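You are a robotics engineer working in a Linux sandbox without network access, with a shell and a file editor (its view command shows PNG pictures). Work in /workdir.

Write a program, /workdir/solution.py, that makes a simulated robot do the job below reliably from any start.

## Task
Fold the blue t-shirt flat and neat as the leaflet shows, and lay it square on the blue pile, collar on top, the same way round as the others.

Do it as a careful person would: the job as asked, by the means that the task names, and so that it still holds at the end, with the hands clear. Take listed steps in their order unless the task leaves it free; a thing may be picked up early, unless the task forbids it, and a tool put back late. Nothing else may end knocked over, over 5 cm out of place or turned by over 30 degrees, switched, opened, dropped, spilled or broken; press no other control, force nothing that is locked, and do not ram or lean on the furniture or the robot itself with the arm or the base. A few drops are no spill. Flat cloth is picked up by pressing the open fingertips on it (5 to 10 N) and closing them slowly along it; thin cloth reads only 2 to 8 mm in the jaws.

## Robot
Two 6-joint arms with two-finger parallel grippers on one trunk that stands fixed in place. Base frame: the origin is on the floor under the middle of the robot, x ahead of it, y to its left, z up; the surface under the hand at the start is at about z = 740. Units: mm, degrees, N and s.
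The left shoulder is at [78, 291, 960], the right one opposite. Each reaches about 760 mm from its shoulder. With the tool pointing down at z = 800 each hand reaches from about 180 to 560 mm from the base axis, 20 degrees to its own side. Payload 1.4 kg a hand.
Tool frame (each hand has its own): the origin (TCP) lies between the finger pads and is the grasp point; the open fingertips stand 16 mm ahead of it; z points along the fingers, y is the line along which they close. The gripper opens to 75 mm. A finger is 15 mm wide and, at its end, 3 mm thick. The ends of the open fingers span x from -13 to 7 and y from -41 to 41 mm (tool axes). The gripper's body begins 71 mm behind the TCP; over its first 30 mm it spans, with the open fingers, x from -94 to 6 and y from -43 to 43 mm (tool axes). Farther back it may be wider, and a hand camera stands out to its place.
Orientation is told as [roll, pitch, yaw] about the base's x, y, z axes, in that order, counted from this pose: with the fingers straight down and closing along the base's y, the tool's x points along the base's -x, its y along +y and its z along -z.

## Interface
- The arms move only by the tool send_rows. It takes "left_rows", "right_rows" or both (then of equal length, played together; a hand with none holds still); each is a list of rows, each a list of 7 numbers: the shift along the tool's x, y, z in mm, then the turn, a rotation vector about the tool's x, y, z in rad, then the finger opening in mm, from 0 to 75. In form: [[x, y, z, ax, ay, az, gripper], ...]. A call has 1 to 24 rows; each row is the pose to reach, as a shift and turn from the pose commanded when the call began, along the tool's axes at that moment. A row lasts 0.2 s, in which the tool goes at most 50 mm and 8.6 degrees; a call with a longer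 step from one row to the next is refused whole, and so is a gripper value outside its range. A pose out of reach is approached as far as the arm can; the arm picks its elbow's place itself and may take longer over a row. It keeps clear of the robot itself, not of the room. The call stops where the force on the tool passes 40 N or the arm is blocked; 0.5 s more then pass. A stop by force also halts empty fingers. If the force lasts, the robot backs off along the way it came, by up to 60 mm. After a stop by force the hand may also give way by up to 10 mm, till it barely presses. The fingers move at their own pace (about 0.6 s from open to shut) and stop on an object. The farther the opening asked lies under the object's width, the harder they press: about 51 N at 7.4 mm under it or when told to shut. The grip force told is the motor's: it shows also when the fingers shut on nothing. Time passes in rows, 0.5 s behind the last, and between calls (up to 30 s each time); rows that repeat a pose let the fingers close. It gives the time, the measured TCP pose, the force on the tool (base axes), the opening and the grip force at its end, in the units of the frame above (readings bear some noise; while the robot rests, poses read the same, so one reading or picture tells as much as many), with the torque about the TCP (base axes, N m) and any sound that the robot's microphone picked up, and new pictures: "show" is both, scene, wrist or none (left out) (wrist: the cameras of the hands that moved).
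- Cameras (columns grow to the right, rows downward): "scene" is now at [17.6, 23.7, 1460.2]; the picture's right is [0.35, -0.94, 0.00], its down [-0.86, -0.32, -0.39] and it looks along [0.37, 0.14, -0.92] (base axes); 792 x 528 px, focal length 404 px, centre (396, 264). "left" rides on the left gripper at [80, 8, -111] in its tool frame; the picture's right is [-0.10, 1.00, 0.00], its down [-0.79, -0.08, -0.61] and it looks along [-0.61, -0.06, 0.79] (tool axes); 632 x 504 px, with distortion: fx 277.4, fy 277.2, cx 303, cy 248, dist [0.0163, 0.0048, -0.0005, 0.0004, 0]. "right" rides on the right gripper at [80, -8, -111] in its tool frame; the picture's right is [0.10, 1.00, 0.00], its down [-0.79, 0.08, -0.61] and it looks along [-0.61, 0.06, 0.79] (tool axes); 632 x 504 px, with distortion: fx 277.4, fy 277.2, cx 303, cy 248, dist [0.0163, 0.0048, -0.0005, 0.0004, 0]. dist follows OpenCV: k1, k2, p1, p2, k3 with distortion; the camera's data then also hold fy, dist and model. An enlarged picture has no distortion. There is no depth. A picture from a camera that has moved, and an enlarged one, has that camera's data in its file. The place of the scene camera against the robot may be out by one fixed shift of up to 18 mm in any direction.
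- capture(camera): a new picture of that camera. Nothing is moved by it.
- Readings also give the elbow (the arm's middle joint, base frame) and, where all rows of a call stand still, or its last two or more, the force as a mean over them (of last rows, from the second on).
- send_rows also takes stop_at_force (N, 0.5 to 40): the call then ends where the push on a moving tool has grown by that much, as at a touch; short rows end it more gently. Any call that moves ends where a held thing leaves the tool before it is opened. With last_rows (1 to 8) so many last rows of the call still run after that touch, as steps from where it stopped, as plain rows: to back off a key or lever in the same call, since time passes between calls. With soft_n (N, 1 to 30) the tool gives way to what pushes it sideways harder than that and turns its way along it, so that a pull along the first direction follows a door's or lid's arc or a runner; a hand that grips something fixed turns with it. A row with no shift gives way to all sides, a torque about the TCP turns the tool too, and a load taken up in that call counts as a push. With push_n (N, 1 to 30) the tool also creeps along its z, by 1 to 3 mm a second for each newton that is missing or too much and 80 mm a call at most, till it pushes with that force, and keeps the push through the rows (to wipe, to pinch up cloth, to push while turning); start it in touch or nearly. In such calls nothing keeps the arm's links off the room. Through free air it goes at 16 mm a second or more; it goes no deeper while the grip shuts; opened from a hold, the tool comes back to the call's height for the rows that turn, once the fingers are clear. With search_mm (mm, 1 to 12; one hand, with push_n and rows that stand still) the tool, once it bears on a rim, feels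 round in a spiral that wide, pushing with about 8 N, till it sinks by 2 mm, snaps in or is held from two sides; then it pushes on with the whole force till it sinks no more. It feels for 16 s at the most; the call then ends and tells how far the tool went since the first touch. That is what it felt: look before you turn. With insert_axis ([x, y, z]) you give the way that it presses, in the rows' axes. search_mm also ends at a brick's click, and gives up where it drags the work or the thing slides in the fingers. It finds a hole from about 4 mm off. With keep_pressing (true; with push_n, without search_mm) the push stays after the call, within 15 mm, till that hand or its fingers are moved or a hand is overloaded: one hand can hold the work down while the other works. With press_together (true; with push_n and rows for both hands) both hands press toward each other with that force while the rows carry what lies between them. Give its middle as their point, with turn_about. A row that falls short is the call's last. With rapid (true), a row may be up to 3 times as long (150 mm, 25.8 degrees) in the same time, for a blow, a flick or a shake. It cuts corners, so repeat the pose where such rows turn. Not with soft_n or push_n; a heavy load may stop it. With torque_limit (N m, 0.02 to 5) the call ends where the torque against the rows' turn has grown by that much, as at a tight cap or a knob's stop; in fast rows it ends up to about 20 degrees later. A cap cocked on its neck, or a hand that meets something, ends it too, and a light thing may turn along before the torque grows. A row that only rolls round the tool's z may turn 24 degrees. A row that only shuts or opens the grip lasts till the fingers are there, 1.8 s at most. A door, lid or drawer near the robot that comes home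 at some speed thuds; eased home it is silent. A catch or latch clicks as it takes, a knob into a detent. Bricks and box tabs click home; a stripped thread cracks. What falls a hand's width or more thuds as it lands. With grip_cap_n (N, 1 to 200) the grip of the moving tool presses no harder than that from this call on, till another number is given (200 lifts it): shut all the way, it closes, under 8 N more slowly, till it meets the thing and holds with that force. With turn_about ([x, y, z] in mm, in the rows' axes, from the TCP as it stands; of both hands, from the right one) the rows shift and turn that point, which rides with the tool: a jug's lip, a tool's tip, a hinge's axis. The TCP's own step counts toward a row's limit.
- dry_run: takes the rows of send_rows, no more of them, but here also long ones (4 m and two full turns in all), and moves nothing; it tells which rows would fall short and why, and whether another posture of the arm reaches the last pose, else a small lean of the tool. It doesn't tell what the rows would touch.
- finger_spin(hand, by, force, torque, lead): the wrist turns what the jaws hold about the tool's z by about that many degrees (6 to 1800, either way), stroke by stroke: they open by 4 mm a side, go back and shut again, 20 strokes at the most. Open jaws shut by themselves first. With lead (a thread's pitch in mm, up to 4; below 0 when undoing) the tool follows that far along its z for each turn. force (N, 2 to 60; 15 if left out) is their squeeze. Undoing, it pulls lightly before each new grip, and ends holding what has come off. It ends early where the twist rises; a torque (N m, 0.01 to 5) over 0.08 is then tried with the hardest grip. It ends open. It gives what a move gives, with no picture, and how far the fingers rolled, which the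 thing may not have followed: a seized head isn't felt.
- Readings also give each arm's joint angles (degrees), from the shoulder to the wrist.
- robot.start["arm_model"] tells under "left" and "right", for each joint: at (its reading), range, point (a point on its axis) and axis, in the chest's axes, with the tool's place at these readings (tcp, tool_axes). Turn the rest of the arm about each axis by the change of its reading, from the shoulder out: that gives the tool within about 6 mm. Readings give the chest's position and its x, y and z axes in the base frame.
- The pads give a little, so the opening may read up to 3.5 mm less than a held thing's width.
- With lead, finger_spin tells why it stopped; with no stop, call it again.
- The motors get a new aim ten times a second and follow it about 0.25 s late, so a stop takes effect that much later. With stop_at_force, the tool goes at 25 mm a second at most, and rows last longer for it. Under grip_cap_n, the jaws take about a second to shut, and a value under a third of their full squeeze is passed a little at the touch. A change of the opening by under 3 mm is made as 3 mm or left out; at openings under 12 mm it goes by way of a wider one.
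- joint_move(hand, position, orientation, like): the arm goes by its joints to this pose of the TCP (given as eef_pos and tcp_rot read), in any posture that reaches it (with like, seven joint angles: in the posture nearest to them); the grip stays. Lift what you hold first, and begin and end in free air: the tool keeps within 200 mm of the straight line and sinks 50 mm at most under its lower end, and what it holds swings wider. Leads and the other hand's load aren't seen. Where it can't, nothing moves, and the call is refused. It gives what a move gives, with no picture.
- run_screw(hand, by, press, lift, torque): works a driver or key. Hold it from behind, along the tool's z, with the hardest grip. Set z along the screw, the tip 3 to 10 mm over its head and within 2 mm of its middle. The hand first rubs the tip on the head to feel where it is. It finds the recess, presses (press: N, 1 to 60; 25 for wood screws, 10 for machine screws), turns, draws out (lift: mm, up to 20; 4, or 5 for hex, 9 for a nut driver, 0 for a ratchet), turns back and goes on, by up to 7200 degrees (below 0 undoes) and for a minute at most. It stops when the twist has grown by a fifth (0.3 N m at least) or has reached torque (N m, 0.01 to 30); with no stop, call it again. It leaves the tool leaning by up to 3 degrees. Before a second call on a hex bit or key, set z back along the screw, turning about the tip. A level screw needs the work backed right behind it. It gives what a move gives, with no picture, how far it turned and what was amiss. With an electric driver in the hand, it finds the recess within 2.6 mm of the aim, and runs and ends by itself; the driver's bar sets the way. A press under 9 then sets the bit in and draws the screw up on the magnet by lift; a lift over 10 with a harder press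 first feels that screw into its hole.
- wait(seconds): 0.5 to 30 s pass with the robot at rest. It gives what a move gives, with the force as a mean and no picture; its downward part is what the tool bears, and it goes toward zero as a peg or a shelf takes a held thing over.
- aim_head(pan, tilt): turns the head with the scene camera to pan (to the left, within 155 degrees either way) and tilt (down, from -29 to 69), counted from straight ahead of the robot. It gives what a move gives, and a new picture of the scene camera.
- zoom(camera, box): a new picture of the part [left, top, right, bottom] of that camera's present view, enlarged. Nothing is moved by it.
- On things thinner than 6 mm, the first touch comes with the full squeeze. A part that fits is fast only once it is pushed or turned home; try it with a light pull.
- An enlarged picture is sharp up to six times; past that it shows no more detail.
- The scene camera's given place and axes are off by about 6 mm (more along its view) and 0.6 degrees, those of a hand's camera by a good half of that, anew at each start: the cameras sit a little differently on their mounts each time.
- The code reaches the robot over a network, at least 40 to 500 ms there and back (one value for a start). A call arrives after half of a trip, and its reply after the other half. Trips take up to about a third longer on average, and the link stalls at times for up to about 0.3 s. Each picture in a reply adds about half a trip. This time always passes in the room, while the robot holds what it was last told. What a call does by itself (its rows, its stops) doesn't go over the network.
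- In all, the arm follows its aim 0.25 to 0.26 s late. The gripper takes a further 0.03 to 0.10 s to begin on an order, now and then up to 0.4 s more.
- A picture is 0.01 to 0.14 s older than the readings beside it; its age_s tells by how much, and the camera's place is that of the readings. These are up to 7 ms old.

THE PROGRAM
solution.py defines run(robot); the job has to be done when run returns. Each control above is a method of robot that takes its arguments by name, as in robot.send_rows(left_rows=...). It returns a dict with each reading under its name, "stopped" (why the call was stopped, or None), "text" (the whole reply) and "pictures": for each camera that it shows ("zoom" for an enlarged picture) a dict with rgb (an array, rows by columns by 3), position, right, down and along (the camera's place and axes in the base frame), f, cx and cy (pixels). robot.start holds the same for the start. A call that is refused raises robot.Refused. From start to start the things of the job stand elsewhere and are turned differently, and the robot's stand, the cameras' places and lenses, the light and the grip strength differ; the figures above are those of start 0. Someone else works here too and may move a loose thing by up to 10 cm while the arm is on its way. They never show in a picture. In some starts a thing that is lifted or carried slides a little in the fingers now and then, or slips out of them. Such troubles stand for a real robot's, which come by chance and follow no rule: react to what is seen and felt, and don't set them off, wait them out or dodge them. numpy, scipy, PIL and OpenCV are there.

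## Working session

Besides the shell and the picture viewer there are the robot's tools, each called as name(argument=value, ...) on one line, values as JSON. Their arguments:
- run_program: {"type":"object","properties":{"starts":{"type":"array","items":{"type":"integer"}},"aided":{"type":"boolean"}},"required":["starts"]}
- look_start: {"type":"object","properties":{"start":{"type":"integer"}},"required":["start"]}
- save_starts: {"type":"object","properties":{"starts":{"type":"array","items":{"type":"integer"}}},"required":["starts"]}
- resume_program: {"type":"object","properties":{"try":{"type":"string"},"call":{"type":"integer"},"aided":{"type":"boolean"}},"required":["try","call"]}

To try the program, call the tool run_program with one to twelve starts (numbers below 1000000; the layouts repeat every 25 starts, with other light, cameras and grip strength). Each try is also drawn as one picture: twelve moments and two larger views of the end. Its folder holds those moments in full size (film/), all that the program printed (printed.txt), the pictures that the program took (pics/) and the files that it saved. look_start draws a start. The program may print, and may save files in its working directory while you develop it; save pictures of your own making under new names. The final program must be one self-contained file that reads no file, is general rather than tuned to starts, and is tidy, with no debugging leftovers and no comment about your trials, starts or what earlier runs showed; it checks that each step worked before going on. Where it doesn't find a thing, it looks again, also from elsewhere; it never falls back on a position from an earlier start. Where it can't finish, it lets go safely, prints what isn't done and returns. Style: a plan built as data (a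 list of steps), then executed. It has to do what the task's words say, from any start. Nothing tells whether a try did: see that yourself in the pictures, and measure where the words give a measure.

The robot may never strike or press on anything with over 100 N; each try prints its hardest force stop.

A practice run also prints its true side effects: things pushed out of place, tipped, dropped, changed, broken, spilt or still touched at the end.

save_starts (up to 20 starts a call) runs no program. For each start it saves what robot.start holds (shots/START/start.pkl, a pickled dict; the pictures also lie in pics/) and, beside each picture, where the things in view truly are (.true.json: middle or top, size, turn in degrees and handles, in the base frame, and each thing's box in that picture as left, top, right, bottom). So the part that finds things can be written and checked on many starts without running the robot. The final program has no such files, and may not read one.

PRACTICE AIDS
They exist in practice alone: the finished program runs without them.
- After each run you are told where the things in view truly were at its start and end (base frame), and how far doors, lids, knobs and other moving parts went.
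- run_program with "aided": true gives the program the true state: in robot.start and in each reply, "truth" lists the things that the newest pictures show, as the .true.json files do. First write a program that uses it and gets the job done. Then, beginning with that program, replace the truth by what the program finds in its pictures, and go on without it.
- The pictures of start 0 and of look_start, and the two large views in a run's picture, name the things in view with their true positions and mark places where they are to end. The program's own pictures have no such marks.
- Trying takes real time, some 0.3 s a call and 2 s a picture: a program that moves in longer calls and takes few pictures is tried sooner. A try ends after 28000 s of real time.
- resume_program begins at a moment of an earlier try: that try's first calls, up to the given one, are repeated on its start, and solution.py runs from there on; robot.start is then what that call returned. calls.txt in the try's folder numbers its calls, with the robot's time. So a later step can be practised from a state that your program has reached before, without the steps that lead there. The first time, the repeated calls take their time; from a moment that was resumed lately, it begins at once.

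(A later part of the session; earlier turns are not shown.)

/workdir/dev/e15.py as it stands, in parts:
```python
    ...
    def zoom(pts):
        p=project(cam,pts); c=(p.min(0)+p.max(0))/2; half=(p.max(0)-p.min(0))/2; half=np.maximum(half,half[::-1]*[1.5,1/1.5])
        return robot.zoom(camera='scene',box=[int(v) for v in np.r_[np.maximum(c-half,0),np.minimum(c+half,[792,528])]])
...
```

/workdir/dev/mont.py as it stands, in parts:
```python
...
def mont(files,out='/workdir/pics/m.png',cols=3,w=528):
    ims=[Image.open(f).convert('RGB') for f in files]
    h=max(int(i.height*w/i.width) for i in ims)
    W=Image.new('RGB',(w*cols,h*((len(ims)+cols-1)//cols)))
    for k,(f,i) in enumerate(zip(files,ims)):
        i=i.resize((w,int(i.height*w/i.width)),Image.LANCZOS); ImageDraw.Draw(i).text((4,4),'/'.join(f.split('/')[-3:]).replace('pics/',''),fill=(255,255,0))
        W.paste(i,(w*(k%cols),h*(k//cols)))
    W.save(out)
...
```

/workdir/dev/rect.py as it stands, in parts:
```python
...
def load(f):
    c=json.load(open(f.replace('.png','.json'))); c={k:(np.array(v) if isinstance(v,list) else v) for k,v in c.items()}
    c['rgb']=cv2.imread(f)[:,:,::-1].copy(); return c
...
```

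```bash
cd /workdir/dev; cat see2.py; cut -c1-220 consts.py; cat lib.py t1.py devhead.py mk.sh fake.py
```

```text
# ---------------------------------------------------------------- seeing

class Spot:
    """A place on the table with a direction: u runs from hem to collar, v to the left of that."""

    def __init__(self, point, angle):
        self.point, self.angle = vec(point[0], point[1], TABLE), float(angle)
        self.u, self.v = heading(angle), heading(angle + 90)

    def at(self, u, v=0.0, z=0.0):
        return self.point + np.multiply.outer(u, self.u) + np.multiply.outer(v, self.v) + z * UP

    def moved(self, u, v=0.0, by=0.0):
        return Spot(self.at(u, v), self.angle + by)

    def local(self, point):
        return (point - self.point) @ self.u, (point - self.point) @ self.v

    def __repr__(self):  # DEV
        return f"<{self.point[0]:.1f},{self.point[1]:.1f},{self.angle:.1f}>"  # DEV


def project(cam, points):
    d = points - cam["position"]
    depth = np.maximum(d @ cam["along"], 1.0)
    return np.stack([cam["cx"] + cam["f"] * (d @ cam["right"]) / depth,
                     cam["cy"] + cam["f"] * (d @ cam["down"]) / depth], -1)


def cast(cam, pixels, z):
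    """Where the rays through these pixels meet the height z."""
    rays = (cam["along"] + (pixels[..., :1] - cam["cx"]) / cam["f"] * cam["right"]
            + (pixels[..., 1:] - cam["cy"]) / cam["f"] * cam["down"])
    return cam["position"] + rays * ((z - cam["position"][2]) / rays[..., 2:])


def blue(rgb):
    c = cv2.GaussianBlur(rgb.astype(np.float32), (0, 0), 0.8)
    return (c[..., 2] - c[..., 0]) / (c[..., 2] + c[..., 0] + 25) > 0.06


def polyline(corners, step=8.0):
    corners = np.array(corners, float)
    return np.concatenate([np.linspace(a, b, int(np.linalg.norm(b - a) / step) + 1, endpoint=False)
                           for a, b in zip(corners, corners[1:])])


class View:
    """A picture redrawn as seen from above at one height; pixel [i, j] is i mm ahead, j to the left."""

    CORNER, SIZE = vec(100, -560, 0), (760, 1300)

    def __init__(self, cam, z):
        self.cam, self.z = cam, z
        corners = np.array([[0, 0], [self.SIZE[1], 0], self.SIZE[::-1], [0, self.SIZE[0]]], np.float32)
        pixels = project(cam, self.CORNER + np.c_[corners[:, ::-1], [z] * 4])
        warp = cv2.getPerspectiveTransform(pixels.astype(np.float32), corners)
        self.rgb = cv2.warpPerspective(cam["rgb"], warp, self.SIZE[::-1])
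        mask = cv2.morphologyEx(blue(self.rgb).astype(np.uint8), cv2.MORPH_OPEN, np.ones((3, 3)))
        self.blue = mask > 0
        self.cloth = cv2.drawContours(mask, cv2.findContours(mask, cv2.RETR_EXTERNAL, cv2.CHAIN_APPROX_NONE)[0],
                                      -1, 1, -1)
        self.hidden_to = cast(cam, project(cam, vec(PLATE[1][0], 0, PLATE[1][2])), z)[0] + 10

    def index(self, points):
        ij = np.clip(np.rint(points - self.CORNER)[..., :2], 0, np.array(self.SIZE) - 1).astype(int)
        return ij[..., 0], ij[..., 1]

    def erase(self, spot, half, height):
        """Leave out a box that stands at this spot."""
        corners = [spot.at(u * half[0], v * half[1], z) for u in (-1, 1) for v in (-1, 1) for z in (0, height)]
        seen = cast(self.cam, project(self.cam, np.array(corners)), self.z) - self.CORNER
        cv2.fillConvexPoly(self.cloth, cv2.convexHull(seen[:, 1::-1].astype(np.int32)), 0)

    def pieces(self):
        """Outlines of the large pieces of cloth, the largest first."""
        found = cv2.findContours(self.cloth, cv2.RETR_EXTERNAL, cv2.CHAIN_APPROX_NONE)[0]
        found = sorted((c for c in found if cv2.contourArea(c) > 14000), key=cv2.contourArea, reverse=True)
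        return [self.CORNER + np.c_[c[:, 0, ::-1], np.full(len(c), TABLE)] for c in found]

    def reach(self, starts, direction, limit=480):
        """How far the cloth goes on from each start."""
        on = self.cloth[self.index(starts[..., None, :] + np.arange(limit)[:, None] * direction)]
        return on.argmin(-1) - 0.5

    def match(self, score, marks, guess, reach, swing):
        """The spot near the guess where the marks (u, v, layer) gather the most score, and its mean."""
        layer, step, turn_step = marks[:, 2].astype(int), 6.0, 3.0
        for _ in range(4):
            dx, dy = grid(*[np.arange(-np.ceil(reach / step), np.ceil(reach / step) + 1) * step] * 2)
            shifts, best = np.c_[dx, dy, 0 * dx], (-np.inf, None)
            for by in np.arange(-np.ceil(swing / turn_step), np.ceil(swing / turn_step) + 1) * turn_step:
                spot = guess.moved(0, 0, by)
                total = score[(layer, *self.index(spot.at(marks[:, 0], marks[:, 1]) + shifts[:, None]))].mean(1)
                if total.max() > best[0]:
                    best = (total.max(), Spot(spot.point + shifts[total.argmax()], spot.angle))
            guess, reach, swing, step, turn_step = best[1], 1.5 * step, 1.5 * turn_step, step / 2.5, turn_step / 2.5
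        return guess, best[0]

    def match_outline(self, outline, guess, reach=60, swing=15):
        rim = self.cloth - cv2.erode(self.cloth, np.ones((3, 3), np.uint8))
        rim[:max(int(self.hidden_to - self.CORNER[0]), 0)] = 0
        near = np.maximum(1 - cv2.distanceTransform(1 - rim, cv2.DIST_L2, 3) / 9, 0)
        return self.match(near[None], np.c_[outline, np.zeros(len(outline))], guess, reach, swing)

    def match_print(self, guess, reach, swing):
        """The three coloured blocks on the chest: the middle of the red one."""
        r, g, b = np.moveaxis(cv2.GaussianBlur(self.rgb.astype(np.float32), (0, 0), 1.0), -1, 0)
        inked = (cv2.morphologyEx(self.cloth, cv2.MORPH_CLOSE, np.ones((25, 25))) > 0) & ~self.blue & (r > 90)
        red = inked & (r - g > np.maximum(0.17 * r, g - b))
        yellow = inked & (g - b > np.maximum(0.2 * r, r - g))
        layers = [self.blue, yellow, red, inked & ~red & ~yellow]
        score = np.array([cv2.GaussianBlur(m.astype(np.float32), (0, 0), 3.0) for m in layers])
        return self.match(score, PRINT, guess, reach, swing)


def fingertip_error(cam, tip, axes):
    """How far from its reading the camera sees a shut fingertip that stands out against blue cloth."""
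    rows, columns = np.nonzero(cv2.morphologyEx((~blue(cam["rgb"])).astype(np.uint8), cv2.MORPH_OPEN, np.ones((5, 5))))
    seen = cast(cam, np.c_[columns, rows], tip[2]) - tip
    along = tip - cast(cam, project(cam, tip - 10 * axes[:, 2]), tip[2])
    seen = seen[np.linalg.norm(seen, axis=1) < 45]
    depth = seen @ along / np.linalg.norm(along)
    if len(seen) < 500 or depth.max() > 38:
        return None
    return seen[depth > depth.max() - 2].mean(0)


# ---------------------------------------------------------------- the shirt's shape (u from the hem, v to the left)

SHIRT_HALF = [(0, 0), (0, 166), (260, 165), (247, 200), (337, 256), (404, 137), (431, 72), (445, 52), (436, 30), (434, 0)]
NECK = 434.0
PRINT = np.array([(u, v + 41 * (2 - k), k) for k in (1, 2, 3) for u in (-16, -6, 6, 16) for v in (-13, 0, 13)]
                 + [(u, v, 1) for u in (34, 42) for v in (-40, 0, 40)]
                 + [(u, v + side, 0) for u in (27, 38) for v in (-40, 0, 40) for side in (-14, 14)]
                 + [(-24, v, 0) for v in range(-50, 51, 20)]
                 + [(u, v, 0) for u in (-12, 0, 12) for v in (-65, 65)], float)
import glob,re,json,sys,numpy as np,cv2
exec(open('/workdir/dev/core.py').read()); exec(open('/workdir/dev/consts.py').read()); exec(open('/workdir/dev/see2.py').read())
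np.set_printoptions(precision=1,suppress=True,linewidth=200)
from rect import load
def tru(k,name):
    T=[t for c in['scene','left','right'] for t in json.load(open(f'/workdir/shots/{k}/pics/000_{c}.true.json'))['things'] if t['name']==name]
    return T
def true_shirt(k):
    t=tru(k,'blue t-shirt')[0]; oc=np.array(t['own_corners']); h=(oc[0]+oc[1])/2; n=np.array(t['neck'])
    return Spot(h,np.degrees(np.arctan2(*(n-h)[1::-1])))
def true_pile(k):
    T=tru(k,'folded blue t-shirt')
    if not T: return None
    t=max(T,key=lambda t:t['centre'][2]); return Spot(t['centre'],[v for a,v in t.items() if 'yaw' in a or 'turn' in a][0]+90)
def patch(V,spot,u0,u1,v0,v1,s=1.,img=None):
    U,W=np.meshgrid(np.arange(u1,u0,-1/s),np.arange(v1,v0,-1/s),indexing='ij'); p=(spot.at(U,W)-V.CORNER).astype(np.float32)
    return cv2.remap(V.rgb if img is None else img,p[...,1],p[...,0],cv2.INTER_LINEAR)
from lib import *
import time
half=polyline(SHIRT_HALF); OUT=np.r_[half,half*[1,-1]]
acc=0;accp=0
for k in (0,2,4,7,8,10,12,15,18,19,22,24):
    d=f'../runs/027_start{k}'; fs=sorted(glob.glob(d+'/pics/*zoom.png')); cam=load(fs[-1]); t=time.time()
    V=View(cam,742); o=V.pieces()[0]; g=Spot(((o.min(0)+o.max(0))/2)-vec(220,0,0),0)
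    S,sc=V.match_outline(OUT,g); best=max([(V.match_outline(OUT*s,S,8,1)[::-1]+(s,)) for s in np.arange(.955,1.046,.005)],key=lambda b:b[0])
    cam['position'][2]=742+(cam['position'][2]-742)/best[2]
    V=View(cam,742); S,sc2=V.match_outline(OUT,S,30,2); T=true_shirt(k); off=S.at(250)-T.at(250)
    cam['position']=cam['position']-off; V=View(cam,742); acc=acc+patch(V,Spot(S.point-off,S.angle),-20,470,-280,280,1.6).astype(float)/12
    for f,l in list(zip(fs,[l for l in open(d+'/log.txt') if l.startswith('TIP')]))[2:]:
        m=re.match(r'TIP (\w+) (\[.*?\]) (.*)',l); p=np.array(eval(m[2])); R=np.array(eval(m[3])); c=load(f); c['position']=cam['position']
        print('      ',m[1],fingertip_error(c,p,R),end='')
    print()
    V=View(cam,782); P,ps=V.match_print(Spot((430,400),0),170,40); TP=true_pile(k)
    if TP: accp=accp+patch(V,P,-130,170,-130,130,2.61).astype(float)/11
    print(k,'sc',round(sc,2),round(sc2,2),'scale',round(best[2],3),'off',off[:2],'da',round(S.angle-T.angle,1),'pile',round(ps,2),TP and (np.array(TP.local(P.point)),round(P.angle-TP.angle,1)),round(time.time()-t,1))
acc=acc.astype(np.uint8); accp=accp.astype(np.uint8)
for u,v in OUT: cv2.circle(acc,(int((280-v)*1.6),int((470-u)*1.6)),1,(255,0,0),-1)
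for u,v,k in PRINT: cv2.circle(accp,(int((130-v)*2.61),int((170-u)*2.61)),2,(0,255,0),-1)
cv2.imwrite('../pics/m.png',np.hstack([acc[:783],accp[:783]])[:,:,::-1])
import warnings; warnings.filterwarnings('ignore')
import numpy as _np
_np.set_printoptions(precision=1,suppress=True,linewidth=250)
_LOG=open('log.txt','w')
def log(*a): print(*a,file=_LOG,flush=True)
def trace(s,hs):
    L=s.last
    for h in hs:
        m,R=s.measured(h); e=Rotation.from_matrix(R@DOWN).as_euler('ZYX',degrees=True)*[1,-1,1]
        log(f"  t={L['clock']} {h[0]} aim {s.aim[h][0]} err {m-s.aim[h][0]} ori {e.round()} F {L[h+'_force']} gap {L[h+'_finger_gap']} gf {L[h+'_gripper_force']}")
    for l in L['text'].split('\n'):
        k=l.split(':')[0]
        if not any(k.endswith(x) for x in('clock','mean force','stops so far','eef_pos','tcp_rot','_force','torque','finger_gap','joint angles','elbow','chest position','chest axes','tilt',"z of")): log('  >',l)
def truth(L,name='blue t-shirt'):
    return [t for t in L.get('truth',[]) if t['name']==name]
def shirt_frame(L):
    t=truth(L)[0]; oc=np.array(t['own_corners']); h=(oc[0]+oc[1])/2; n=np.array(t['neck'])
    a=np.degrees(np.arctan2(*(n-h)[1::-1])); R=turn(UP,a); h[2]=740
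    return (lambda u,v,z=0: h+R@vec(u,v,z)),a
def variant(robot,fs):
    k=[round(robot.start['pictures']['scene']['f'],1),round(robot.start['left_eef_pos'][0],1)]
    return int(np.argmin([abs(f[0]-k[0])+abs(f[1]-k[1]) for f in fs]))
mk () 
{ 
    ( cat devhead.py core.py see.py exp.py;
    echo "KEYS=$(python3 keys.py ${@:2})";
    cat $1 ) > ../solution.py
}
import pickle,json,numpy as np,sys
from scipy.spatial.transform import Rotation as Ro
D=np.diag([-1.,1,-1])
class Fake:
    class Refused(Exception): pass
    def __init__(s,k,G):
        s.G=G; s.start=pickle.load(open(f'/workdir/shots/{k}/start.pkl','rb'))
        s.T=[t for c in['scene','left','right'] for t in json.load(open(f'/workdir/shots/{k}/pics/000_{c}.true.json'))['things']]
        s.start['truth']=s.T; s.t=0; s.gap={h:75 for h in('left','right')}; s.bad={}
        s.c={h:(np.array(s.start[h+'_eef_pos']),Ro.from_euler('xyz',s.start[h+'_tcp_rot'],degrees=True).as_matrix()@D) for h in('left','right')}
    def rep(s):
        r=dict(s.start); r['text']=''; r['clock']=round(s.t,1)
        for h,(p,R) in s.c.items():
            pen=max(0,742-(p+16*R[:,2])[2]); r[h+'_eef_pos']=list(p+[0,0,pen*.8]); r[h+'_tcp_rot']=list(Ro.from_matrix(R@D).as_euler('xyz',degrees=True))
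            r[h+'_force']=[0,0,round(pen*1.3,1)]; r[h+'_finger_gap']=max(3,s.gap[h]); r[h+'_mean force']=r[h+'_force']
        return r
    def send_rows(s,left_rows=None,right_rows=None,**k):
        c0=dict(s.c); rows={h:r for h,r in(('left',left_rows),('right',right_rows)) if r}; n=len(list(rows.values())[0]); assert n<=24
        for i in range(n):
            for h,r in rows.items():
                p0,R0=c0[h]; p=p0+R0@r[i][:3]; R=R0@Ro.from_rotvec(r[i][3:6]).as_matrix()
                assert np.linalg.norm(p-s.c[h][0])<=50 and s.G['angle_between'](R,s.c[h][1])<=8.6,(np.linalg.norm(p-s.c[h][0]),s.G['angle_between'](R,s.c[h][1]))
                s.c[h]=(p,R); s.gap[h]=r[i][6]
            P={h:s.G['posture'](h,p+16*R[:,2],R) for h,(p,R) in s.c.items()}; rad=s.G['RADII']
            chk={'arms':s.G['arm_gap'](P['left'][2],P['right'][2])-5}
            for h in P:
                chk[h+' joint']=P[h][1]; chk[h+' plate']=(s.G['box_gap'](P[h][2][8:],*s.G['PLATE'])-rad[8:]).min()-5; chk[h+' table']=(P[h][2][8:-1,2]-rad[8:-1]).min()-740
            for a,v in chk.items():
                if v<0: k=(a,int(s.t//10)*10); s.bad[k]=min(s.bad.get(k,0),round(float(v),1))
            s.t+=.2
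        s.t+=.9; return s.rep()
    def __getattr__(s,n): return lambda *a,**k: s.rep()
if __name__=='__main__':
    G={}; exec(compile(open('/workdir/solution.py').read(),'solution.py','exec'),G)
    for k in sys.argv[1:]:
        f=Fake(k,G); import time; t=time.time()
        try: G['run'](f)
        except G['Failed'] as e: print('Failed',e)
        print('start',k,'sim t',round(f.t),'cpu',round(time.time()-t,1),f.bad)
```

```bash
cd /workdir/dev; cat e5.py e6.py; echo ------; cat e15.py; echo -----; cat e14.py; echo ----; cat rect.py tops.py mont.py; cat ../runs/012_start11/log.txt | cut -c1-170 | head -120
```

```text
def run(robot):
    A=Arms(robot); S,a=shirt_frame(robot.start)
    k=variant(robot,KEYS)
    P=[dict(),dict(OP=50,HK=.7),dict(OP=32,ug=15,HK=.95),dict(OP=44,ug=35,UE=380,ENDZ=45)][k]
    robot.aim_head(pan=0,tilt=64)
    for s in (-1,1):
        t=truth(A.last); 
        side_fold(A,(lambda u,v,z=0:S(u,v-(9 if s>0 else 0),z)),a,s,un=35,vn=132,nin=90,spread=20,W=103,OPn=38,OPf=30,ENDZ=14,HK=.6)
        look(A)
    hem_fold(A,S,a,pics=True,**P); look(A)
def frame(x,y,a): return (lambda u,v,z=0: vec(x,y,740)+turn(UP,a)@vec(u,v,z)),a
def run(robot):
    A=Arms(robot); S,a=frame(195,-3,0)
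    drag(A,'right',S(408,0),vec(25,0,0))
    L=look(A); n=truth(L)[0]['neck']; S,a=frame(n[0]-429,n[1],0)
    hem_fold2(A,S,a,HANDS,pics=True,phi=20); look(A)
------
def run(robot):
    A=Arms(robot); P={h:(vec(130,520*SIDE[h],965),ori(60*SIDE[h])) for h in HANDS}
    cam=robot.aim_head(pan=12,tilt=64)['pictures']['scene']; cam={k:np.array(v) if isinstance(v,list) else v for k,v in cam.items()}
    def zoom(pts):
        p=project(cam,pts); c=(p.min(0)+p.max(0))/2; half=(p.max(0)-p.min(0))/2; half=np.maximum(half,half[::-1]*[1.5,1/1.5])
        return robot.zoom(camera='scene',box=[int(v) for v in np.r_[np.maximum(c-half,0),np.minimum(c+half,[792,528])]])
    for x,y in ((310,130),(480,200)):
        A.travel({h:(vec(x,y*SIDE[h],815),ori(-90*SIDE[h],35)) for h in HANDS},gap={h:0 for h in HANDS})
        for h in HANDS:
            p,R=A.measured(h); zoom(p+np.array([[55,55,0],[-55,55,0],[55,-55,0],[-55,-55,0]])); log('TIP',h,list(p),R.tolist())
    A.travel(P); L=zoom(np.array([[170,-400,740],[170,600,740],[760,-400,740],[760,600,740.]])); log('T',L['truth'])
-----
def run(robot):
    A=Arms(robot); C=vec(345,402,782); b=14
    trailer(A,vec(531,137,740),-178,C,b,OP=34,L=146,R1=5,R2=0,LEN=226,HP=16,HZ=45,rel=26); final(A)
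    A.travel({'left':(C-heading(b)*85+80*UP,ori(b))},gap={'left':75})
    for u,v in ((-90,45),(-90,-45),(40,45),(40,-45)): pat(A,C+heading(b)*u+heading(b+90)*v,ori(b))
    final(A)
----
import numpy as np,cv2,json,sys
def load(f):
    c=json.load(open(f.replace('.png','.json'))); c={k:(np.array(v) if isinstance(v,list) else v) for k,v in c.items()}
    c['rgb']=cv2.imread(f)[:,:,::-1].copy(); return c
def proj(c,P):
    d=P-c['position']; z=d@c['along']; x=d@c['right']/z; y=d@c['down']/z
    if 'dist' in c:
        k1,k2,p1,p2,k3=c['dist']; r=x*x+y*y; s=1+k1*r+k2*r*r
        x,y=x*s+2*p1*x*y+p2*(r+2*x*x),y*s+p1*(r+2*y*y)+2*p2*x*y
    return np.stack([c['cx']+c['f']*x,c['cy']+c.get('fy',c['f'])*y],-1)
def top(c,z=742,x0=100,x1=820,y0=-450,y1=650,s=1.,grid=True):
    X,Y=np.meshgrid(np.arange(x1,x0,-1/s),np.arange(y1,y0,-1/s),indexing='ij')
    uv=proj(c,np.stack([X,Y,np.full_like(X,z)],-1)).astype(np.float32)
    im=cv2.remap(c['rgb'],uv[...,0],uv[...,1],cv2.INTER_CUBIC)
    if grid:
        for x in range(-(-x0//50)*50,x1,50):
            for y in range(-(-y0//50)*50,y1,50): cv2.circle(im,(int((y1-y)*s),int((x1-x)*s)),1,(255,0,0),-1)
            cv2.putText(im,str(x),(0,int((x1-x)*s)+4),0,.4,(255,255,255))
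        for y in range(-(-y0//50)*50,y1,50): cv2.putText(im,str(y),(int((y1-y)*s)-12,12),0,.4,(255,255,255))
    return im
if __name__=='__main__':
    a=[int(v) for v in sys.argv[2:]]
    cv2.imwrite('/workdir/pics/m.png',top(load(sys.argv[1]),*a,s=1.4)[:,:,::-1])
import sys,glob,re,cv2,numpy as np
from rect import *
# tops.py RUNPREFIXES which(zoom idx list, comma) x0 x1 y0 y1 scale cols z
runs=sys.argv[1].split(','); idx=[int(i) for i in sys.argv[2].split(',')]; x0,x1,y0,y1=map(int,sys.argv[3:7]); s=float(sys.argv[7]); cols=int(sys.argv[8]); z=float(sys.argv[9]) if len(sys.argv)>9 else 745
ims=[]
for run in runs:
  for d in sorted(glob.glob(f'/workdir/runs/{run}_*'),key=lambda d:int(re.findall(r'start(\d+)',d)[0])):
    fs=sorted(glob.glob(d+'/pics/*zoom.png'))
    for i in idx:
        try: im=top(load(fs[i]),z,x0,x1,y0,y1,s)
        except IndexError: im=np.zeros((len(np.arange(x1,x0,-1/s)),len(np.arange(y1,y0,-1/s)),3),np.uint8)
        im=(255*(im/255.)**.75).astype(np.uint8)
        cv2.putText(im,run+'/'+d.split('start')[1]+':'+str(i),(30,30),0,.5,(255,255,0),2); ims.append(im)
while len(ims)%cols: ims.append(ims[0]*0)
cv2.imwrite('/workdir/pics/m.png',np.vstack([np.hstack(ims[i:i+cols]) for i in range(0,len(ims),cols)])[:,:,::-1])
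import sys,glob
from PIL import Image,ImageDraw
def mont(files,out='/workdir/pics/m.png',cols=3,w=528):
    ims=[Image.open(f).convert('RGB') for f in files]
    h=max(int(i.height*w/i.width) for i in ims)
    W=Image.new('RGB',(w*cols,h*((len(ims)+cols-1)//cols)))
    for k,(f,i) in enumerate(zip(files,ims)):
        i=i.resize((w,int(i.height*w/i.width)),Image.LANCZOS); ImageDraw.Draw(i).text((4,4),'/'.join(f.split('/')[-3:]).replace('pics/',''),fill=(255,255,0))
        W.paste(i,(w*(k%cols),h*(k//cols)))
    W.save(out)
if __name__=='__main__':
    mont(sys.argv[3:],cols=int(sys.argv[1]),w=int(sys.argv[2]))
drag 35.0 45.0 17.085972679040424
travel lack 0 [('left', 'right')]
  t=58.9 r aim [603.  -3. 790.] err [-1.8  0.1 -1.2] ori [ 79.  24. -26.] F [-2.6, -1.0, 1.0] gap 0.0 gf 35.0
  t=60.3 r aim [603.  -3. 750.] err [-1.3  1.1 -0. ] ori [ 79.  24. -26.] F [-0.5, 0.9, -0.1] gap 0.0 gf 34.8
  t=61.7 r aim [603.  -3. 744.] err [-1.9  0.9 -0.1] ori [ 79.  24. -26.] F [-1.3, -0.7, 1.4] gap 0.0 gf 34.8
  t=63.1 r aim [603.  -3. 738.] err [1.3 2.5 4.1] ori [ 80.  24. -27.] F [-0.4, 0.7, 4.0] gap 0.0 gf 35.0
  t=64.9 r aim [628.  -3. 738.] err [1.3 3.2 4.1] ori [ 80.  24. -27.] F [-2.6, -0.7, 2.2] gap 0.0 gf 34.7
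  t=66.3 r aim [628.  -3. 788.] err [-1.2 -0.1 -2.1] ori [ 79.  24. -26.] F [0.7, 1.0, -0.8] gap 0.0 gf 34.9
travel lack 0 [('left', 'right')]
  t=72.2 l aim [200. 480. 965.] err [-0.1  1.2 -0.3] ori [30.  0.  0.] F [0.4, 0.6, -0.4] gap 24.5 gf 0.1
  t=72.2 r aim [ 200. -480.  965.] err [0.3 0.2 0.2] ori [-30.  -0.  -0.] F [0.4, -0.5, 0.3] gap 0.0 gf 35.4
TRUTH [[218.0, -52.0, 754.0], [215.0, 45.0, 759.0], [551.0, -59.0, 767.0], [555.0, 20.0, 758.0]] 769.0 [650.0, 0.0, 742.0]
hem room [np.float64(7.0), np.float64(7.0)]
travel lack 0 [('left', 'right')]
  t=78.8 l aim [235.  62. 810.] err [-1.9  1.2  0.4] ori [-90.  30.  -0.] F [-0.4, -0.4, 0.2] gap 36.4 gf 0.1
  t=78.8 r aim [235. -62. 810.] err [-1.5 -0.2  0.4] ori [90. 30.  0.] F [-0.8, -0.3, 0.5] gap 36.0 gf 0.1
  t=80.2 l aim [235.  62. 752.] err [-1.   1.3 -0.3] ori [-90.  30.  -0.] F [-0.8, -0.2, 0.9] gap 36.4 gf 0.1
  t=80.2 r aim [235. -62. 752.] err [-0.9 -0.1  0.6] ori [90. 30.  0.] F [-0.4, -1.4, 0.9] gap 36.0 gf 0.1
  t=81.6 l aim [235.  62. 746.] err [-0.9  1.4  0. ] ori [-90.  30.  -0.] F [-0.3, 0.1, 0.1] gap 36.4 gf 0.1
  t=81.6 r aim [235. -62. 746.] err [-1.1 -0.5  0.4] ori [90. 30.  0.] F [-0.1, 0.6, 2.4] gap 36.0 gf 0.3
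  t=83.0 l aim [235.  62. 740.] err [ 1.5 -2.4  2.6] ori [-90.  31.   0.] F [-2.3, 1.6, 9.2] gap 36.2 gf 0.0
  t=83.0 r aim [235. -62. 740.] err [0.9 5.2 4.7] ori [90. 31. -0.] F [-2.0, -3.6, 15.3] gap 36.0 gf 0.0
  t=84.4 l aim [235.   62.  740.2] err [ 1.5 -2.5  2.3] ori [-90.  31.   0.] F [-2.1, 1.9, 9.3] gap 36.2 gf 0.0
  t=84.4 r aim [235.  -62.  744.9] err [-0.1  4.   2.1] ori [90. 31.  0.] F [0.3, 0.2, 0.5] gap 36.0 gf 0.4
  t=85.9 l aim [235.   62.  740.5] err [ 1.5 -2.5  2. ] ori [-90.  31.   0.] F [-0.8, 1.2, 8.4] gap 36.4 gf 0.1
  t=85.9 r aim [235.  -62.  738.9] err [1.1 6.1 5.3] ori [90. 31. -0.] F [-2.6, -4.5, 17.0] gap 36.0 gf 0.1
  t=87.3 l aim [235.   62.  740.2] err [ 1.5 -2.5  2.4] ori [-90.  31.   0.] F [-2.0, 2.9, 8.9] gap 36.2 gf 0.1
  t=87.3 r aim [235.  -62.  745.2] err [0.2 4.  1.6] ori [90. 31.  0.] F [0.3, -0.2, -0.2] gap 36.0 gf 0.3
  t=88.7 l aim [235.   62.  740.2] err [ 1.5 -2.5  2.4] ori [-90.  31.   0.] F [-1.8, 1.4, 8.7] gap 36.4 gf 0.0
  t=88.7 r aim [235.  -62.  739.2] err [1.4 6.9 5. ] ori [90. 32. -0.] F [-2.0, -3.9, 15.9] gap 36.0 gf 0.2
  t=90.1 l aim [235.  62. 740.] err [ 1.5 -2.6  2.6] ori [-90.  31.   0.] F [-1.4, 1.8, 9.9] gap 36.2 gf 0.1
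  t=90.1 r aim [235.  -62.  744.5] err [0.4 4.9 2. ] ori [90. 31. -0.] F [0.8, 1.0, 1.2] gap 36.0 gf 0.5
  t=91.5 l aim [235.   62.  740.8] err [ 1.9 -2.4  2.1] ori [-90.  31.   0.] F [-0.8, 1.3, 6.1] gap 36.4 gf 0.2
  t=91.5 r aim [235.  -62.  738.5] err [1.3 7.1 5.8] ori [90. 32. -0.] F [-1.9, -3.9, 17.2] gap 36.0 gf 0.5
  t=95.1 l aim [253.   62.  740.8] err [-1.4 -4.8  2.9] ori [-91.  32.  -0.] F [-0.8, 1.6, 4.4] gap 4.8 gf 51.3
  t=95.1 r aim [253.  -62.  738.5] err [-1.1 10.9  6.2] ori [90. 33.  0.] F [-2.3, -1.8, 13.9] gap 3.7 gf 50.7
  t=98.1 l aim [230.  62. 930.] err [ 0.5  0.5 -1.1] ori [-91.  30.   0.] F [0.7, -0.4, -1.3] gap 4.6 gf 51.3
  t=98.1 r aim [230. -62. 930.] err [-0.5  1.2  0.5] ori [90. 30. -0.] F [0.0, 0.5, -0.4] gap 3.7 gf 51.2
TRUTH [[228.0, -47.0, 937.0], [227.0, 49.0, 944.0], [436.0, -58.0, 767.0], [439.0, 21.0, 757.0]] [533.0, 3.0, 742.0]
carry left [0. 0. 0.] room 10.493190455099011
carry right [0. 0. 0.] room 10.493190455099011
carry left [0. 0. 0.] room 10.493190455099011
  t=103.0 l aim [479.  62. 770.] err [ 0.7 -0.7  1.9] ori [-79.  28. -22.] F [-0.3, -0.1, 0.2] gap 4.4 gf 50.6
  t=103.0 r aim [479. -62. 770.] err [0.6 1.3 1.1] ori [79. 28. 22.] F [-0.8, 0.3, 0.5] gap 3.6 gf 50.8
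  t=110.7 l aim [504.  62. 830.] err [-17.8   1.8 -61. ] ori [-78.  28. -24.] F [1.6, 0.1, 0.2] gap 24.5 gf 0.1
  t=110.7 r aim [504. -62. 830.] err [-14.2   0.4 -59.4] ori [78. 28. 23.] F [-0.7, -0.3, 1.2] gap 23.5 gf 0.1
  > left hand out of reach, approached as far as the arm can: row 4 (row 4: joint 4 at its end (1 is at the shoulder); short by 13.0 mm and 0.0 degrees)
  > right hand out of reach, approached as far as the arm can: row 4 (row 4: joint 4 at its end (1 is at the shoulder); short by 14.0 mm and 0.0 degrees)
travel lack 0 [('left', 'right')]
  t=116.5 l aim [200. 480. 965.] err [ 2.4  0.8 -5.4] ori [30.  0. -1.] F [0.8, 1.1, -0.6] gap 24.5 gf 0.0
  t=116.5 r aim [ 200. -480.  965.] err [ 1.8 -0.9 -0.1] ori [-29.   0.   0.] F [0.1, -1.3, 0.1] gap 23.5 gf 0.1
TRUTH [[529.0, -56.0, 747.0], [525.0, 47.0, 753.0], [435.0, -63.0, 758.0], [439.0, 21.0, 755.0]] 779.0 [533.0, 3.0, 742.0]
```

View /workdir/start0/pics/000_scene.png

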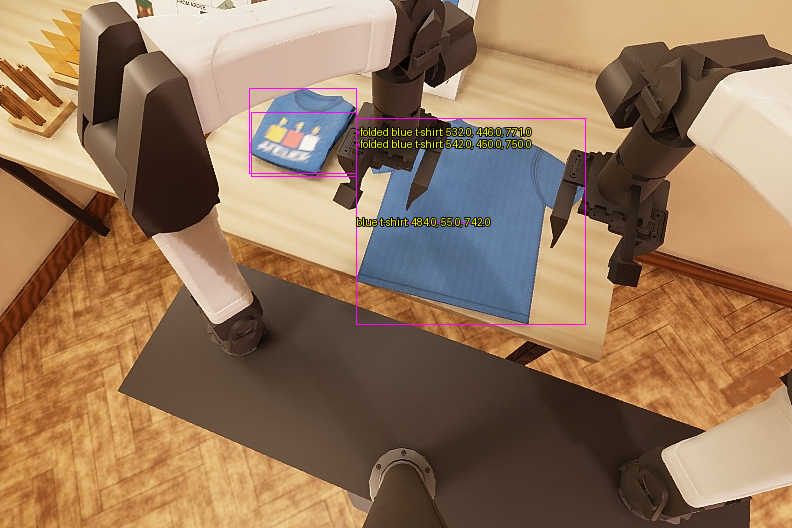

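```bash
cd /workdir/dev; ls ../runs/011_start11/pics ../runs/012_start11/pics ../runs/015_start11/pics ../runs/025_start11/pics ../runs/026_start11/pics| tr '\n' ' '; python3 mont.py 3 528 $(ls ../runs/011_start11/pics/*zoom.png | head -2) $(ls ../runs/012_start11/pics/*zoom.png | tail -1) $(ls ../runs/015_start11/pics/*zoom.png | tail -1) $(ls ../runs/025_start11/pics/*zoom.png | tail -3) $(ls ../runs/026_start11/pics/*zoom.png | tail -2)
```

```text
../runs/011_start11/pics: 000_left.json 000_left.png 000_right.json 000_right.png 000_scene.json 000_scene.png 001_scene.json 001_scene.png 014_zoom.json 014_zoom.png 027_zoom.json 027_zoom.png 033_left.json 033_left.png 036_left.json 036_left.png 036_right.json 036_right.png 036_scene.json 036_scene.png 041_zoom.json 041_zoom.png  ../runs/012_start11/pics: 028_zoom.json 028_zoom.png 039_zoom.json 039_zoom.png 053_left.json 053_left.png 056_left.json 056_left.png 056_right.json 056_right.png 056_scene.json 056_scene.png 057_left.json 057_left.png 057_right.json 057_right.png 057_scene.json 057_scene.png 062_zoom.json 062_zoom.png  ../runs/015_start11/pics: 066_zoom.json 066_zoom.png 075_left.json 075_left.png 075_right.json 075_right.png 077_left.json 077_left.png 077_right.json 077_right.png 081_zoom.json 081_zoom.png 087_left.json 087_left.png 089_left.json 089_left.png 093_zoom.json 093_zoom.png  ../runs/025_start11/pics: 082_zoom.json 082_zoom.png 093_scene.json 093_scene.png 094_scene.json 094_scene.png 095_zoom.json 095_zoom.png 096_left.json 096_left.png 096_scene.json 096_scene.png 097_scene.json 097_scene.png 098_zoom.json 098_zoom.png 099_left.json 099_left.png 099_scene.json 099_scene.png 100_left.json 100_left.png 100_scene.json 100_scene.png 103_scene.json 103_scene.png 104_zoom.json 104_zoom.png  ../runs/026_start11/pics: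 083_zoom.json 083_zoom.png 094_scene.json 094_scene.png 095_scene.json 095_scene.png 096_zoom.json 096_zoom.png 097_left.json 097_left.png 097_scene.json 097_scene.png 098_scene.json 098_scene.png 099_zoom.json 099_zoom.png 100_left.json 100_left.png 100_scene.json 100_scene.png 101_left.json 101_left.png 101_scene.json 101_scene.png 104_scene.json 104_scene.png 105_zoom.json 105_zoom.png 113_scene.json 113_scene.png 120_scene.json 120_scene.png 127_scene.json 127_scene.png 132_scene.json 132_scene.png 134_scene.json 134_scene.png 135_zoom.json 135_zoom.png 
```

View /workdir/pics/m.png

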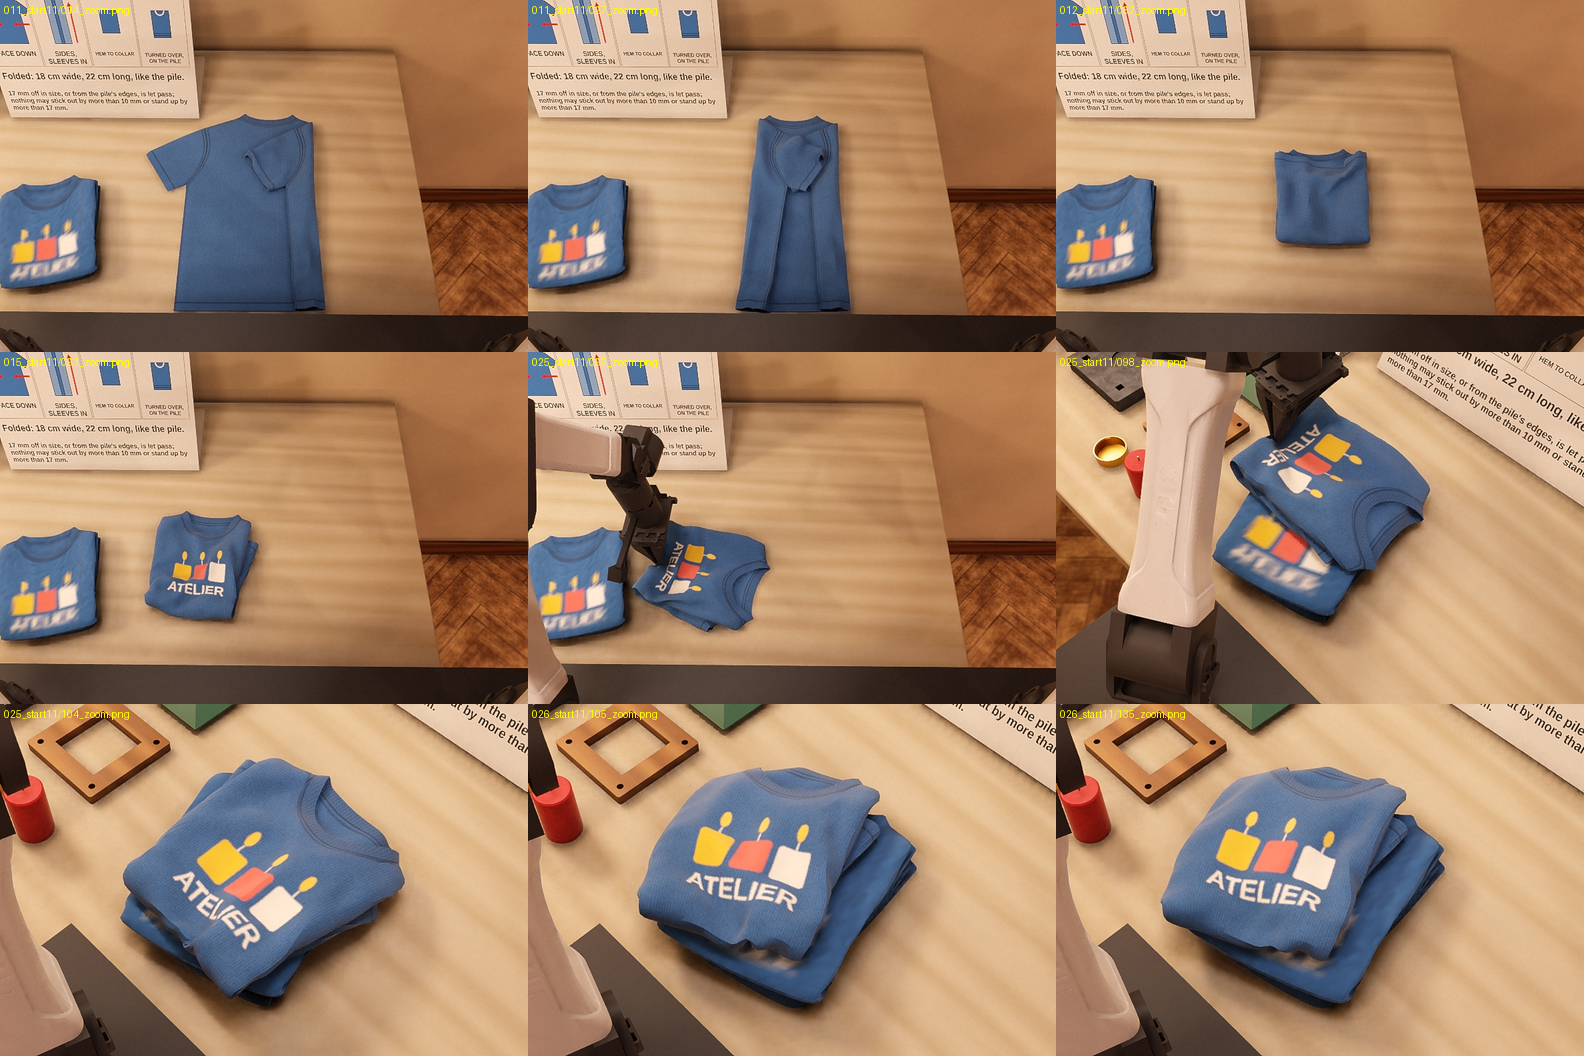

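```bash
cd /workdir/dev; python3 - <<'E'
from PIL import Image
for r,i,o in (('025',99,'a'),('025',100,'b'),('026',100,'c'),('026',101,'d')):
    Image.open(f'../runs/{r}_start11/pics/{i:03d}_scene.png').crop((276,164,516,344)).resize((632,474),Image.LANCZOS).save(f'/tmp/{o}.png')
E
python3 mont.py 4 400 ../runs/025_start11/pics/{096,099,100}_left.png ../runs/026_start11/pics/101_left.png /tmp/{a,b,c,d}.png; grep -v "travel" ../runs/025_start11/log.txt | cut -c1-150 | tail -14
```

```text
  t=160.2 l aim [517.  136.5 746. ] err [-2.  -1.5  1.6] ori [-88.   0.  -0.] F [-0.1, 0.5, 0.9] gap 40.0 gf 0.1
  t=161.4 l aim [517.  136.5 743. ] err [-1.9 -1.1  1.9] ori [-88.   0.  -0.] F [-1.4, 1.2, 2.7] gap 40.0 gf 0.0
  t=162.6 l aim [517.  136.5 741.5] err [-2.2 -1.5  3.1] ori [-88.   0.  -0.] F [-0.4, -0.3, 3.1] gap 40.0 gf 0.1
  t=163.8 l aim [517.  136.5 740. ] err [-2.4 -1.2  4. ] ori [-88.   0.  -0.] F [0.7, -0.7, 6.0] gap 40.0 gf 0.1
  t=166.9 l aim [497.  135.8 740. ] err [ 6.4 -0.9  3.4] ori [-88.  -0.   1.] F [2.9, -0.2, 4.2] gap 4.8 gf 11.4
trailer (np.float64(0.7372616503310342), np.float64(-91.5), array([381.9, 136.5, 740. ]), array([388.2, 404.9, 782. ]))
  t=172.7 l aim [436.6 240.7 765. ] err [-1.6 -1.3 -0.5] ori [-28.  -0.  -0.] F [1.4, -0.7, -0.4] gap 4.8 gf 11.6
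  t=175.8 l aim [385.1 256.5 765. ] err [-1.5 -1.6 -1.2] ori [-2. -0. -0.] F [2.7, -0.5, -0.5] gap 4.8 gf 11.8
  t=182.1 l aim [391.4 524.8 800. ] err [-1.4 -2.  -0.2] ori [-2. -0. -0.] F [-1.4, -2.5, 0.0] gap 4.8 gf 11.4
  t=190.4 l aim [294.1 485.6 800. ] err [-0.7 -0.4 -0.3] ori [50. -0.  0.] F [0.6, 0.5, 0.2] gap 4.8 gf 11.6
  t=195.6 l aim [264.8 385.  796. ] err [-1.1 -0.1  0.9] ori [102.   0.  -0.] F [0.1, -0.1, 0.9] gap 4.8 gf 11.8
  t=200.5 l aim [230.6 377.7 856. ] err [-0.9 -0.6  0.1] ori [102.  -0.   0.] F [0.5, 0.3, -0.3] gap 30.3 gf 0.1
  t=204.0 l aim [130. 520. 965.] err [-0.7 -1.   0.5] ori [60. -0.  0.] F [-0.2, -0.4, -0.7] gap 30.3 gf 0.0
[{'name': 'blue t-shirt', 'centre': [333.0, 397.0, 793.0], 'corners': [[231.0, 320.0, 800.0], [439.0, 305.0, 765.0], [447.0, 481.0, 793.0], [241.0, 47
```

View /workdir/pics/m.png

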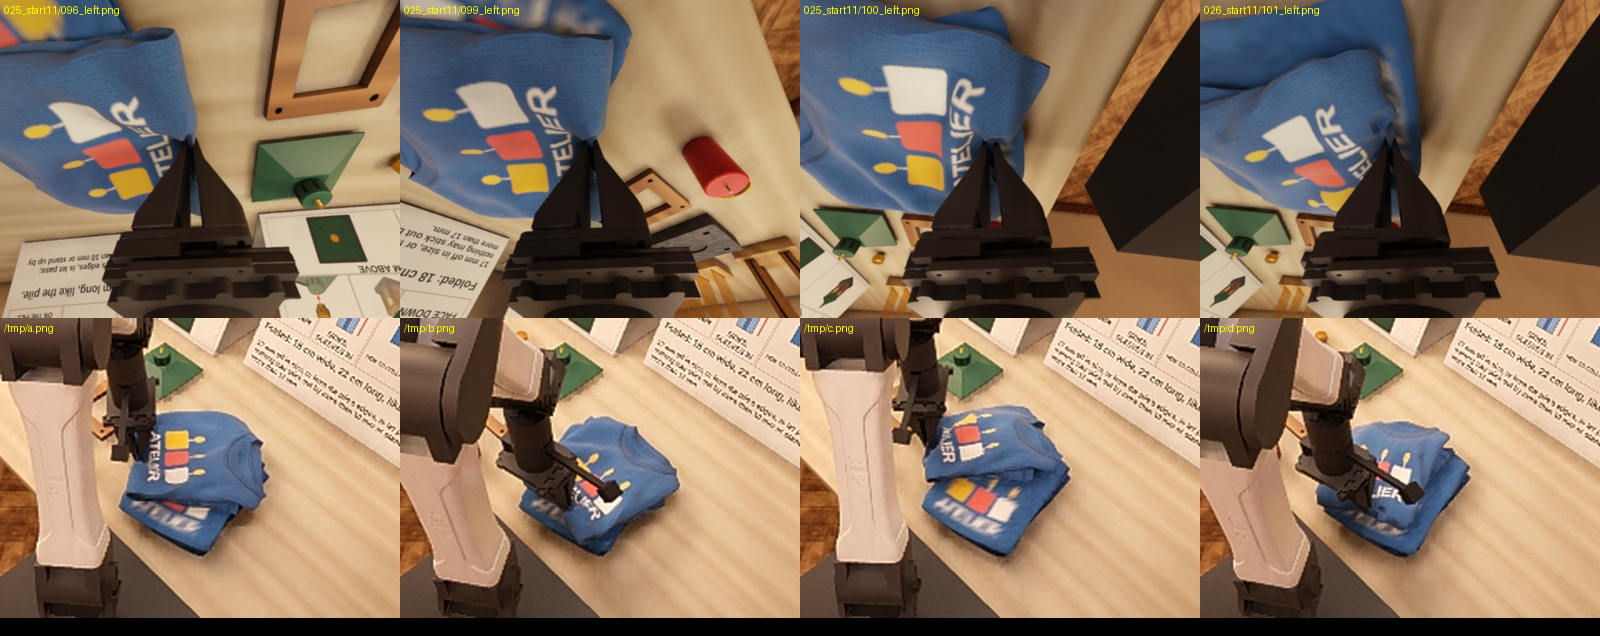

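```bash
cd /workdir/dev; cat > t2.py <<'E'
from lib import *
for k in range(25):
    T={}
    for c in['scene','left','right']:
        for t in json.load(open(f'/workdir/shots/{k}/pics/000_{c}.true.json'))['things']: T[t['name']+str(t.get('centre'))]=t
    if k==11:
        for t in T.values(): print({a:b for a,b in t.items() if a!='box'})
    print(k,sorted(set(t['name'] for t in T.values())))
    if k>2 and k!=11: continue
E
python3 t2.py | cut -c1-420 | tail -32; cat lib0.py | head -30; ls -t ../runs/027_start0; cat ../runs/027_start0/printed.txt | head
```

```text
0 ['blue t-shirt', 'folded blue t-shirt']
1 ['blue t-shirt', 'folded blue t-shirt']
2 ['blue t-shirt', 'folded blue t-shirt']
3 ['blue t-shirt', 'folded blue t-shirt']
4 ['blue t-shirt', 'folded blue t-shirt']
5 ['blue t-shirt', 'folded blue t-shirt']
6 ['blue t-shirt', 'folded blue t-shirt']
7 ['blue t-shirt', 'folded blue t-shirt']
8 ['blue t-shirt']
9 ['blue t-shirt', 'folded blue t-shirt']
10 ['blue t-shirt', 'folded blue t-shirt']
{'name': 'blue t-shirt', 'centre': [428.0, 0.0, 742.0], 'corners': [[196.0, 167.0, 742.0], [197.0, -166.0, 742.0], [543.0, -252.0, 743.0], [543.0, 253.0, 743.0]], 'top_z': 748.0, 'own_corners': [[197.0, -166.0, 742.0], [196.0, 167.0, 742.0], [543.0, 253.0, 743.0], [543.0, -252.0, 743.0]], 'lies_open': 1.0, 'neck': [631.0, 0.0, 742.0]}
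{'name': 'folded blue t-shirt', 'centre': [345.0, 402.0, 771.0], 'size': [189.0, 229.0, 21.0], 'yaw': -78.0, 'tilt': 0, 'foot_top_z': [761.0, 782.0]}
{'name': 'folded blue t-shirt', 'centre': [355.0, 414.0, 750.0], 'size': [189.0, 229.0, 21.0], 'yaw': -80.0, 'tilt': 0, 'foot_top_z': [738.0, 762.0]}
{'name': 'leaflet', 'centre': [725.0, 355.0, 873.0], 'size': [420.0, 193.0, 265.0], 'yaw': -90.0, 'tilt': 0, 'foot_top_z': [740.0, 1005.0]}
11 ['blue t-shirt', 'folded blue t-shirt', 'leaflet']
12 ['blue t-shirt', 'folded blue t-shirt']
13 ['blue t-shirt', 'folded blue t-shirt']
14 ['blue t-shirt', 'folded blue t-shirt']
15 ['blue t-shirt', 'folded blue t-shirt']
16 ['blue t-shirt', 'folded blue t-shirt']
17 ['blue t-shirt', 'folded blue t-shirt']
18 ['blue t-shirt', 'folded blue t-shirt']
19 ['blue t-shirt', 'folded blue t-shirt']
20 ['blue t-shirt', 'folded blue t-shirt']
21 ['blue t-shirt', 'folded blue t-shirt', 'leaflet']
22 ['blue t-shirt', 'folded blue t-shirt']
23 ['blue t-shirt', 'folded blue t-shirt', 'leaflet']
24 ['blue t-shirt', 'folded blue t-shirt']
import numpy as np, cv2, time, pickle
from scipy.spatial.transform import Rotation as Ro
np.set_printoptions(precision=1,suppress=True,linewidth=200)
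_LOG=open('log.txt','w')
def log(*a): print(*a,file=_LOG,flush=True)
DOWN=np.diag([-1.,1,-1])
def rz(a): return Ro.from_euler('z',a,degrees=True).as_matrix()
def ry(a): return Ro.from_euler('y',a,degrees=True).as_matrix()
def rx(a): return Ro.from_euler('x',a,degrees=True).as_matrix()
def ori(yaw=0,tilt=0,roll=0): return rz(yaw)@ry(-tilt)@rx(roll)@DOWN
def rot_of(rpy): return Ro.from_euler('xyz',rpy,degrees=True).as_matrix()@DOWN
def rpy_of(R): return Ro.from_matrix(R@DOWN).as_euler('xyz',degrees=True)
def V(*a): return np.array(a,float)
class Bot:
    def __init__(s,robot):
        s.r=robot; s.last=robot.start; s.cmd={}; s.gap={}
        for h in('left','right'):
            s.cmd[h]=s.meas(h); s.gap[h]=min(75,s.last[h+'_finger_gap'])
    def meas(s,h): return np.array(s.last[h+'_eef_pos'],float),rot_of(s.last[h+'_tcp_rot'])
    def log(s,tag,hs):
        L=s.last
        for h in hs:
            log(f"{tag} t={L['clock']} {h} cmd {s.cmd[h][0]} {rpy_of(s.cmd[h][1])} meas {L[h+'_eef_pos']} {L[h+'_tcp_rot']} F {L[h+'_force']} gap {L[h+'_finger_gap']} gf {L[h+'_gripper_force']}")
        if L['stopped']: log('  STOPPED',L['stopped'])
        for l in L['text'].split('\n'):
            k=l.split(':')[0]
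            if not any(k.endswith(x) for x in('clock','mean force','stops so far','eef_pos','tcp_rot','_force','torque','finger_gap','joint angles','elbow','chest position','chest axes','tilt',"z of")): log('  >',l)
    def go(s,paths,step=30,ang=7,tag='go',hold=0,**kw):
        """paths: {hand:[(p,R,gap),...]} same number of waypoints"""
        hs=list(paths); cur={h:(*s.cmd[h],s.gap[h]) for h in hs}; seq={h:[] for h in hs}
film
log.txt
pics
printed.txt
solution.py
calls.txt
film.png
```

```bash
cd /workdir/dev; python3 - <<'E'
from lib import *
ims=[]
for k in (0,2,4,7,8,10,12,15,18,19,22,24):
    fs=sorted(glob.glob(f'../runs/027_start{k}/pics/*zoom.png')); ims.append(fs[-1])
from mont import mont
mont(ims,cols=4,w=400)
E
cat ../runs/027_start0/calls.txt; cat ../runs/027_start0/pics/*zoom.json | tail -30 | tr -d '\n '
```

```text
1 1.2 s aim_head
2 6.8 s send_rows
3 6.8 s zoom
4 7.0 s zoom
5 10.2 s send_rows
6 10.3 s zoom
7 10.4 s zoom
8 16.0 s send_rows
9 16.1 s zoom
{"position":[24.7,15.0,1463.5],"right":[0.2073,-0.9783,0.0],"down":[-0.8797,-0.1864,-0.4375],"along":[0.428,0.0907,-0.8992],"f":3185.4,"cx":648.2,"cy":204.9,"age_s":0.035}{"position":[24.7,15.0,1463.5],"right":[0.2073,-0.9783,0.0],"down":[-0.8797,-0.1864,-0.4375],"along":[0.428,0.0907,-0.8992],"f":2964.2,"cx":-458.3,"cy":0.0,"age_s":0.038}{"position":[24.7,15.0,1463.5],"right":[0.2073,-0.9783,0.0],"down":[-0.8797,-0.1864,-0.4375],"along":[0.428,0.0907,-0.8992],"f":3904.1,"cx":840.3,"cy":998.0,"age_s":0.026}{"position":[24.7,15.0,1463.5],"right":[0.2073,-0.9783,0.0],"down":[-0.8797,-0.1864,-0.4375],"along":[0.428,0.0907,-0.8992],"f":3557.0,"cx":-1025.2,"cy":616.0,"age_s":0.019}{"position":[24.7,15.0,1463.5],"right":[0.2073,-0.9783,0.0],"down":[-0.8797,-0.1864,-0.4375],"along":[0.428,0.0907,-0.8992],"f":584.2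,"cx":414.8,"cy":275.6,"age_s":0.014}
```

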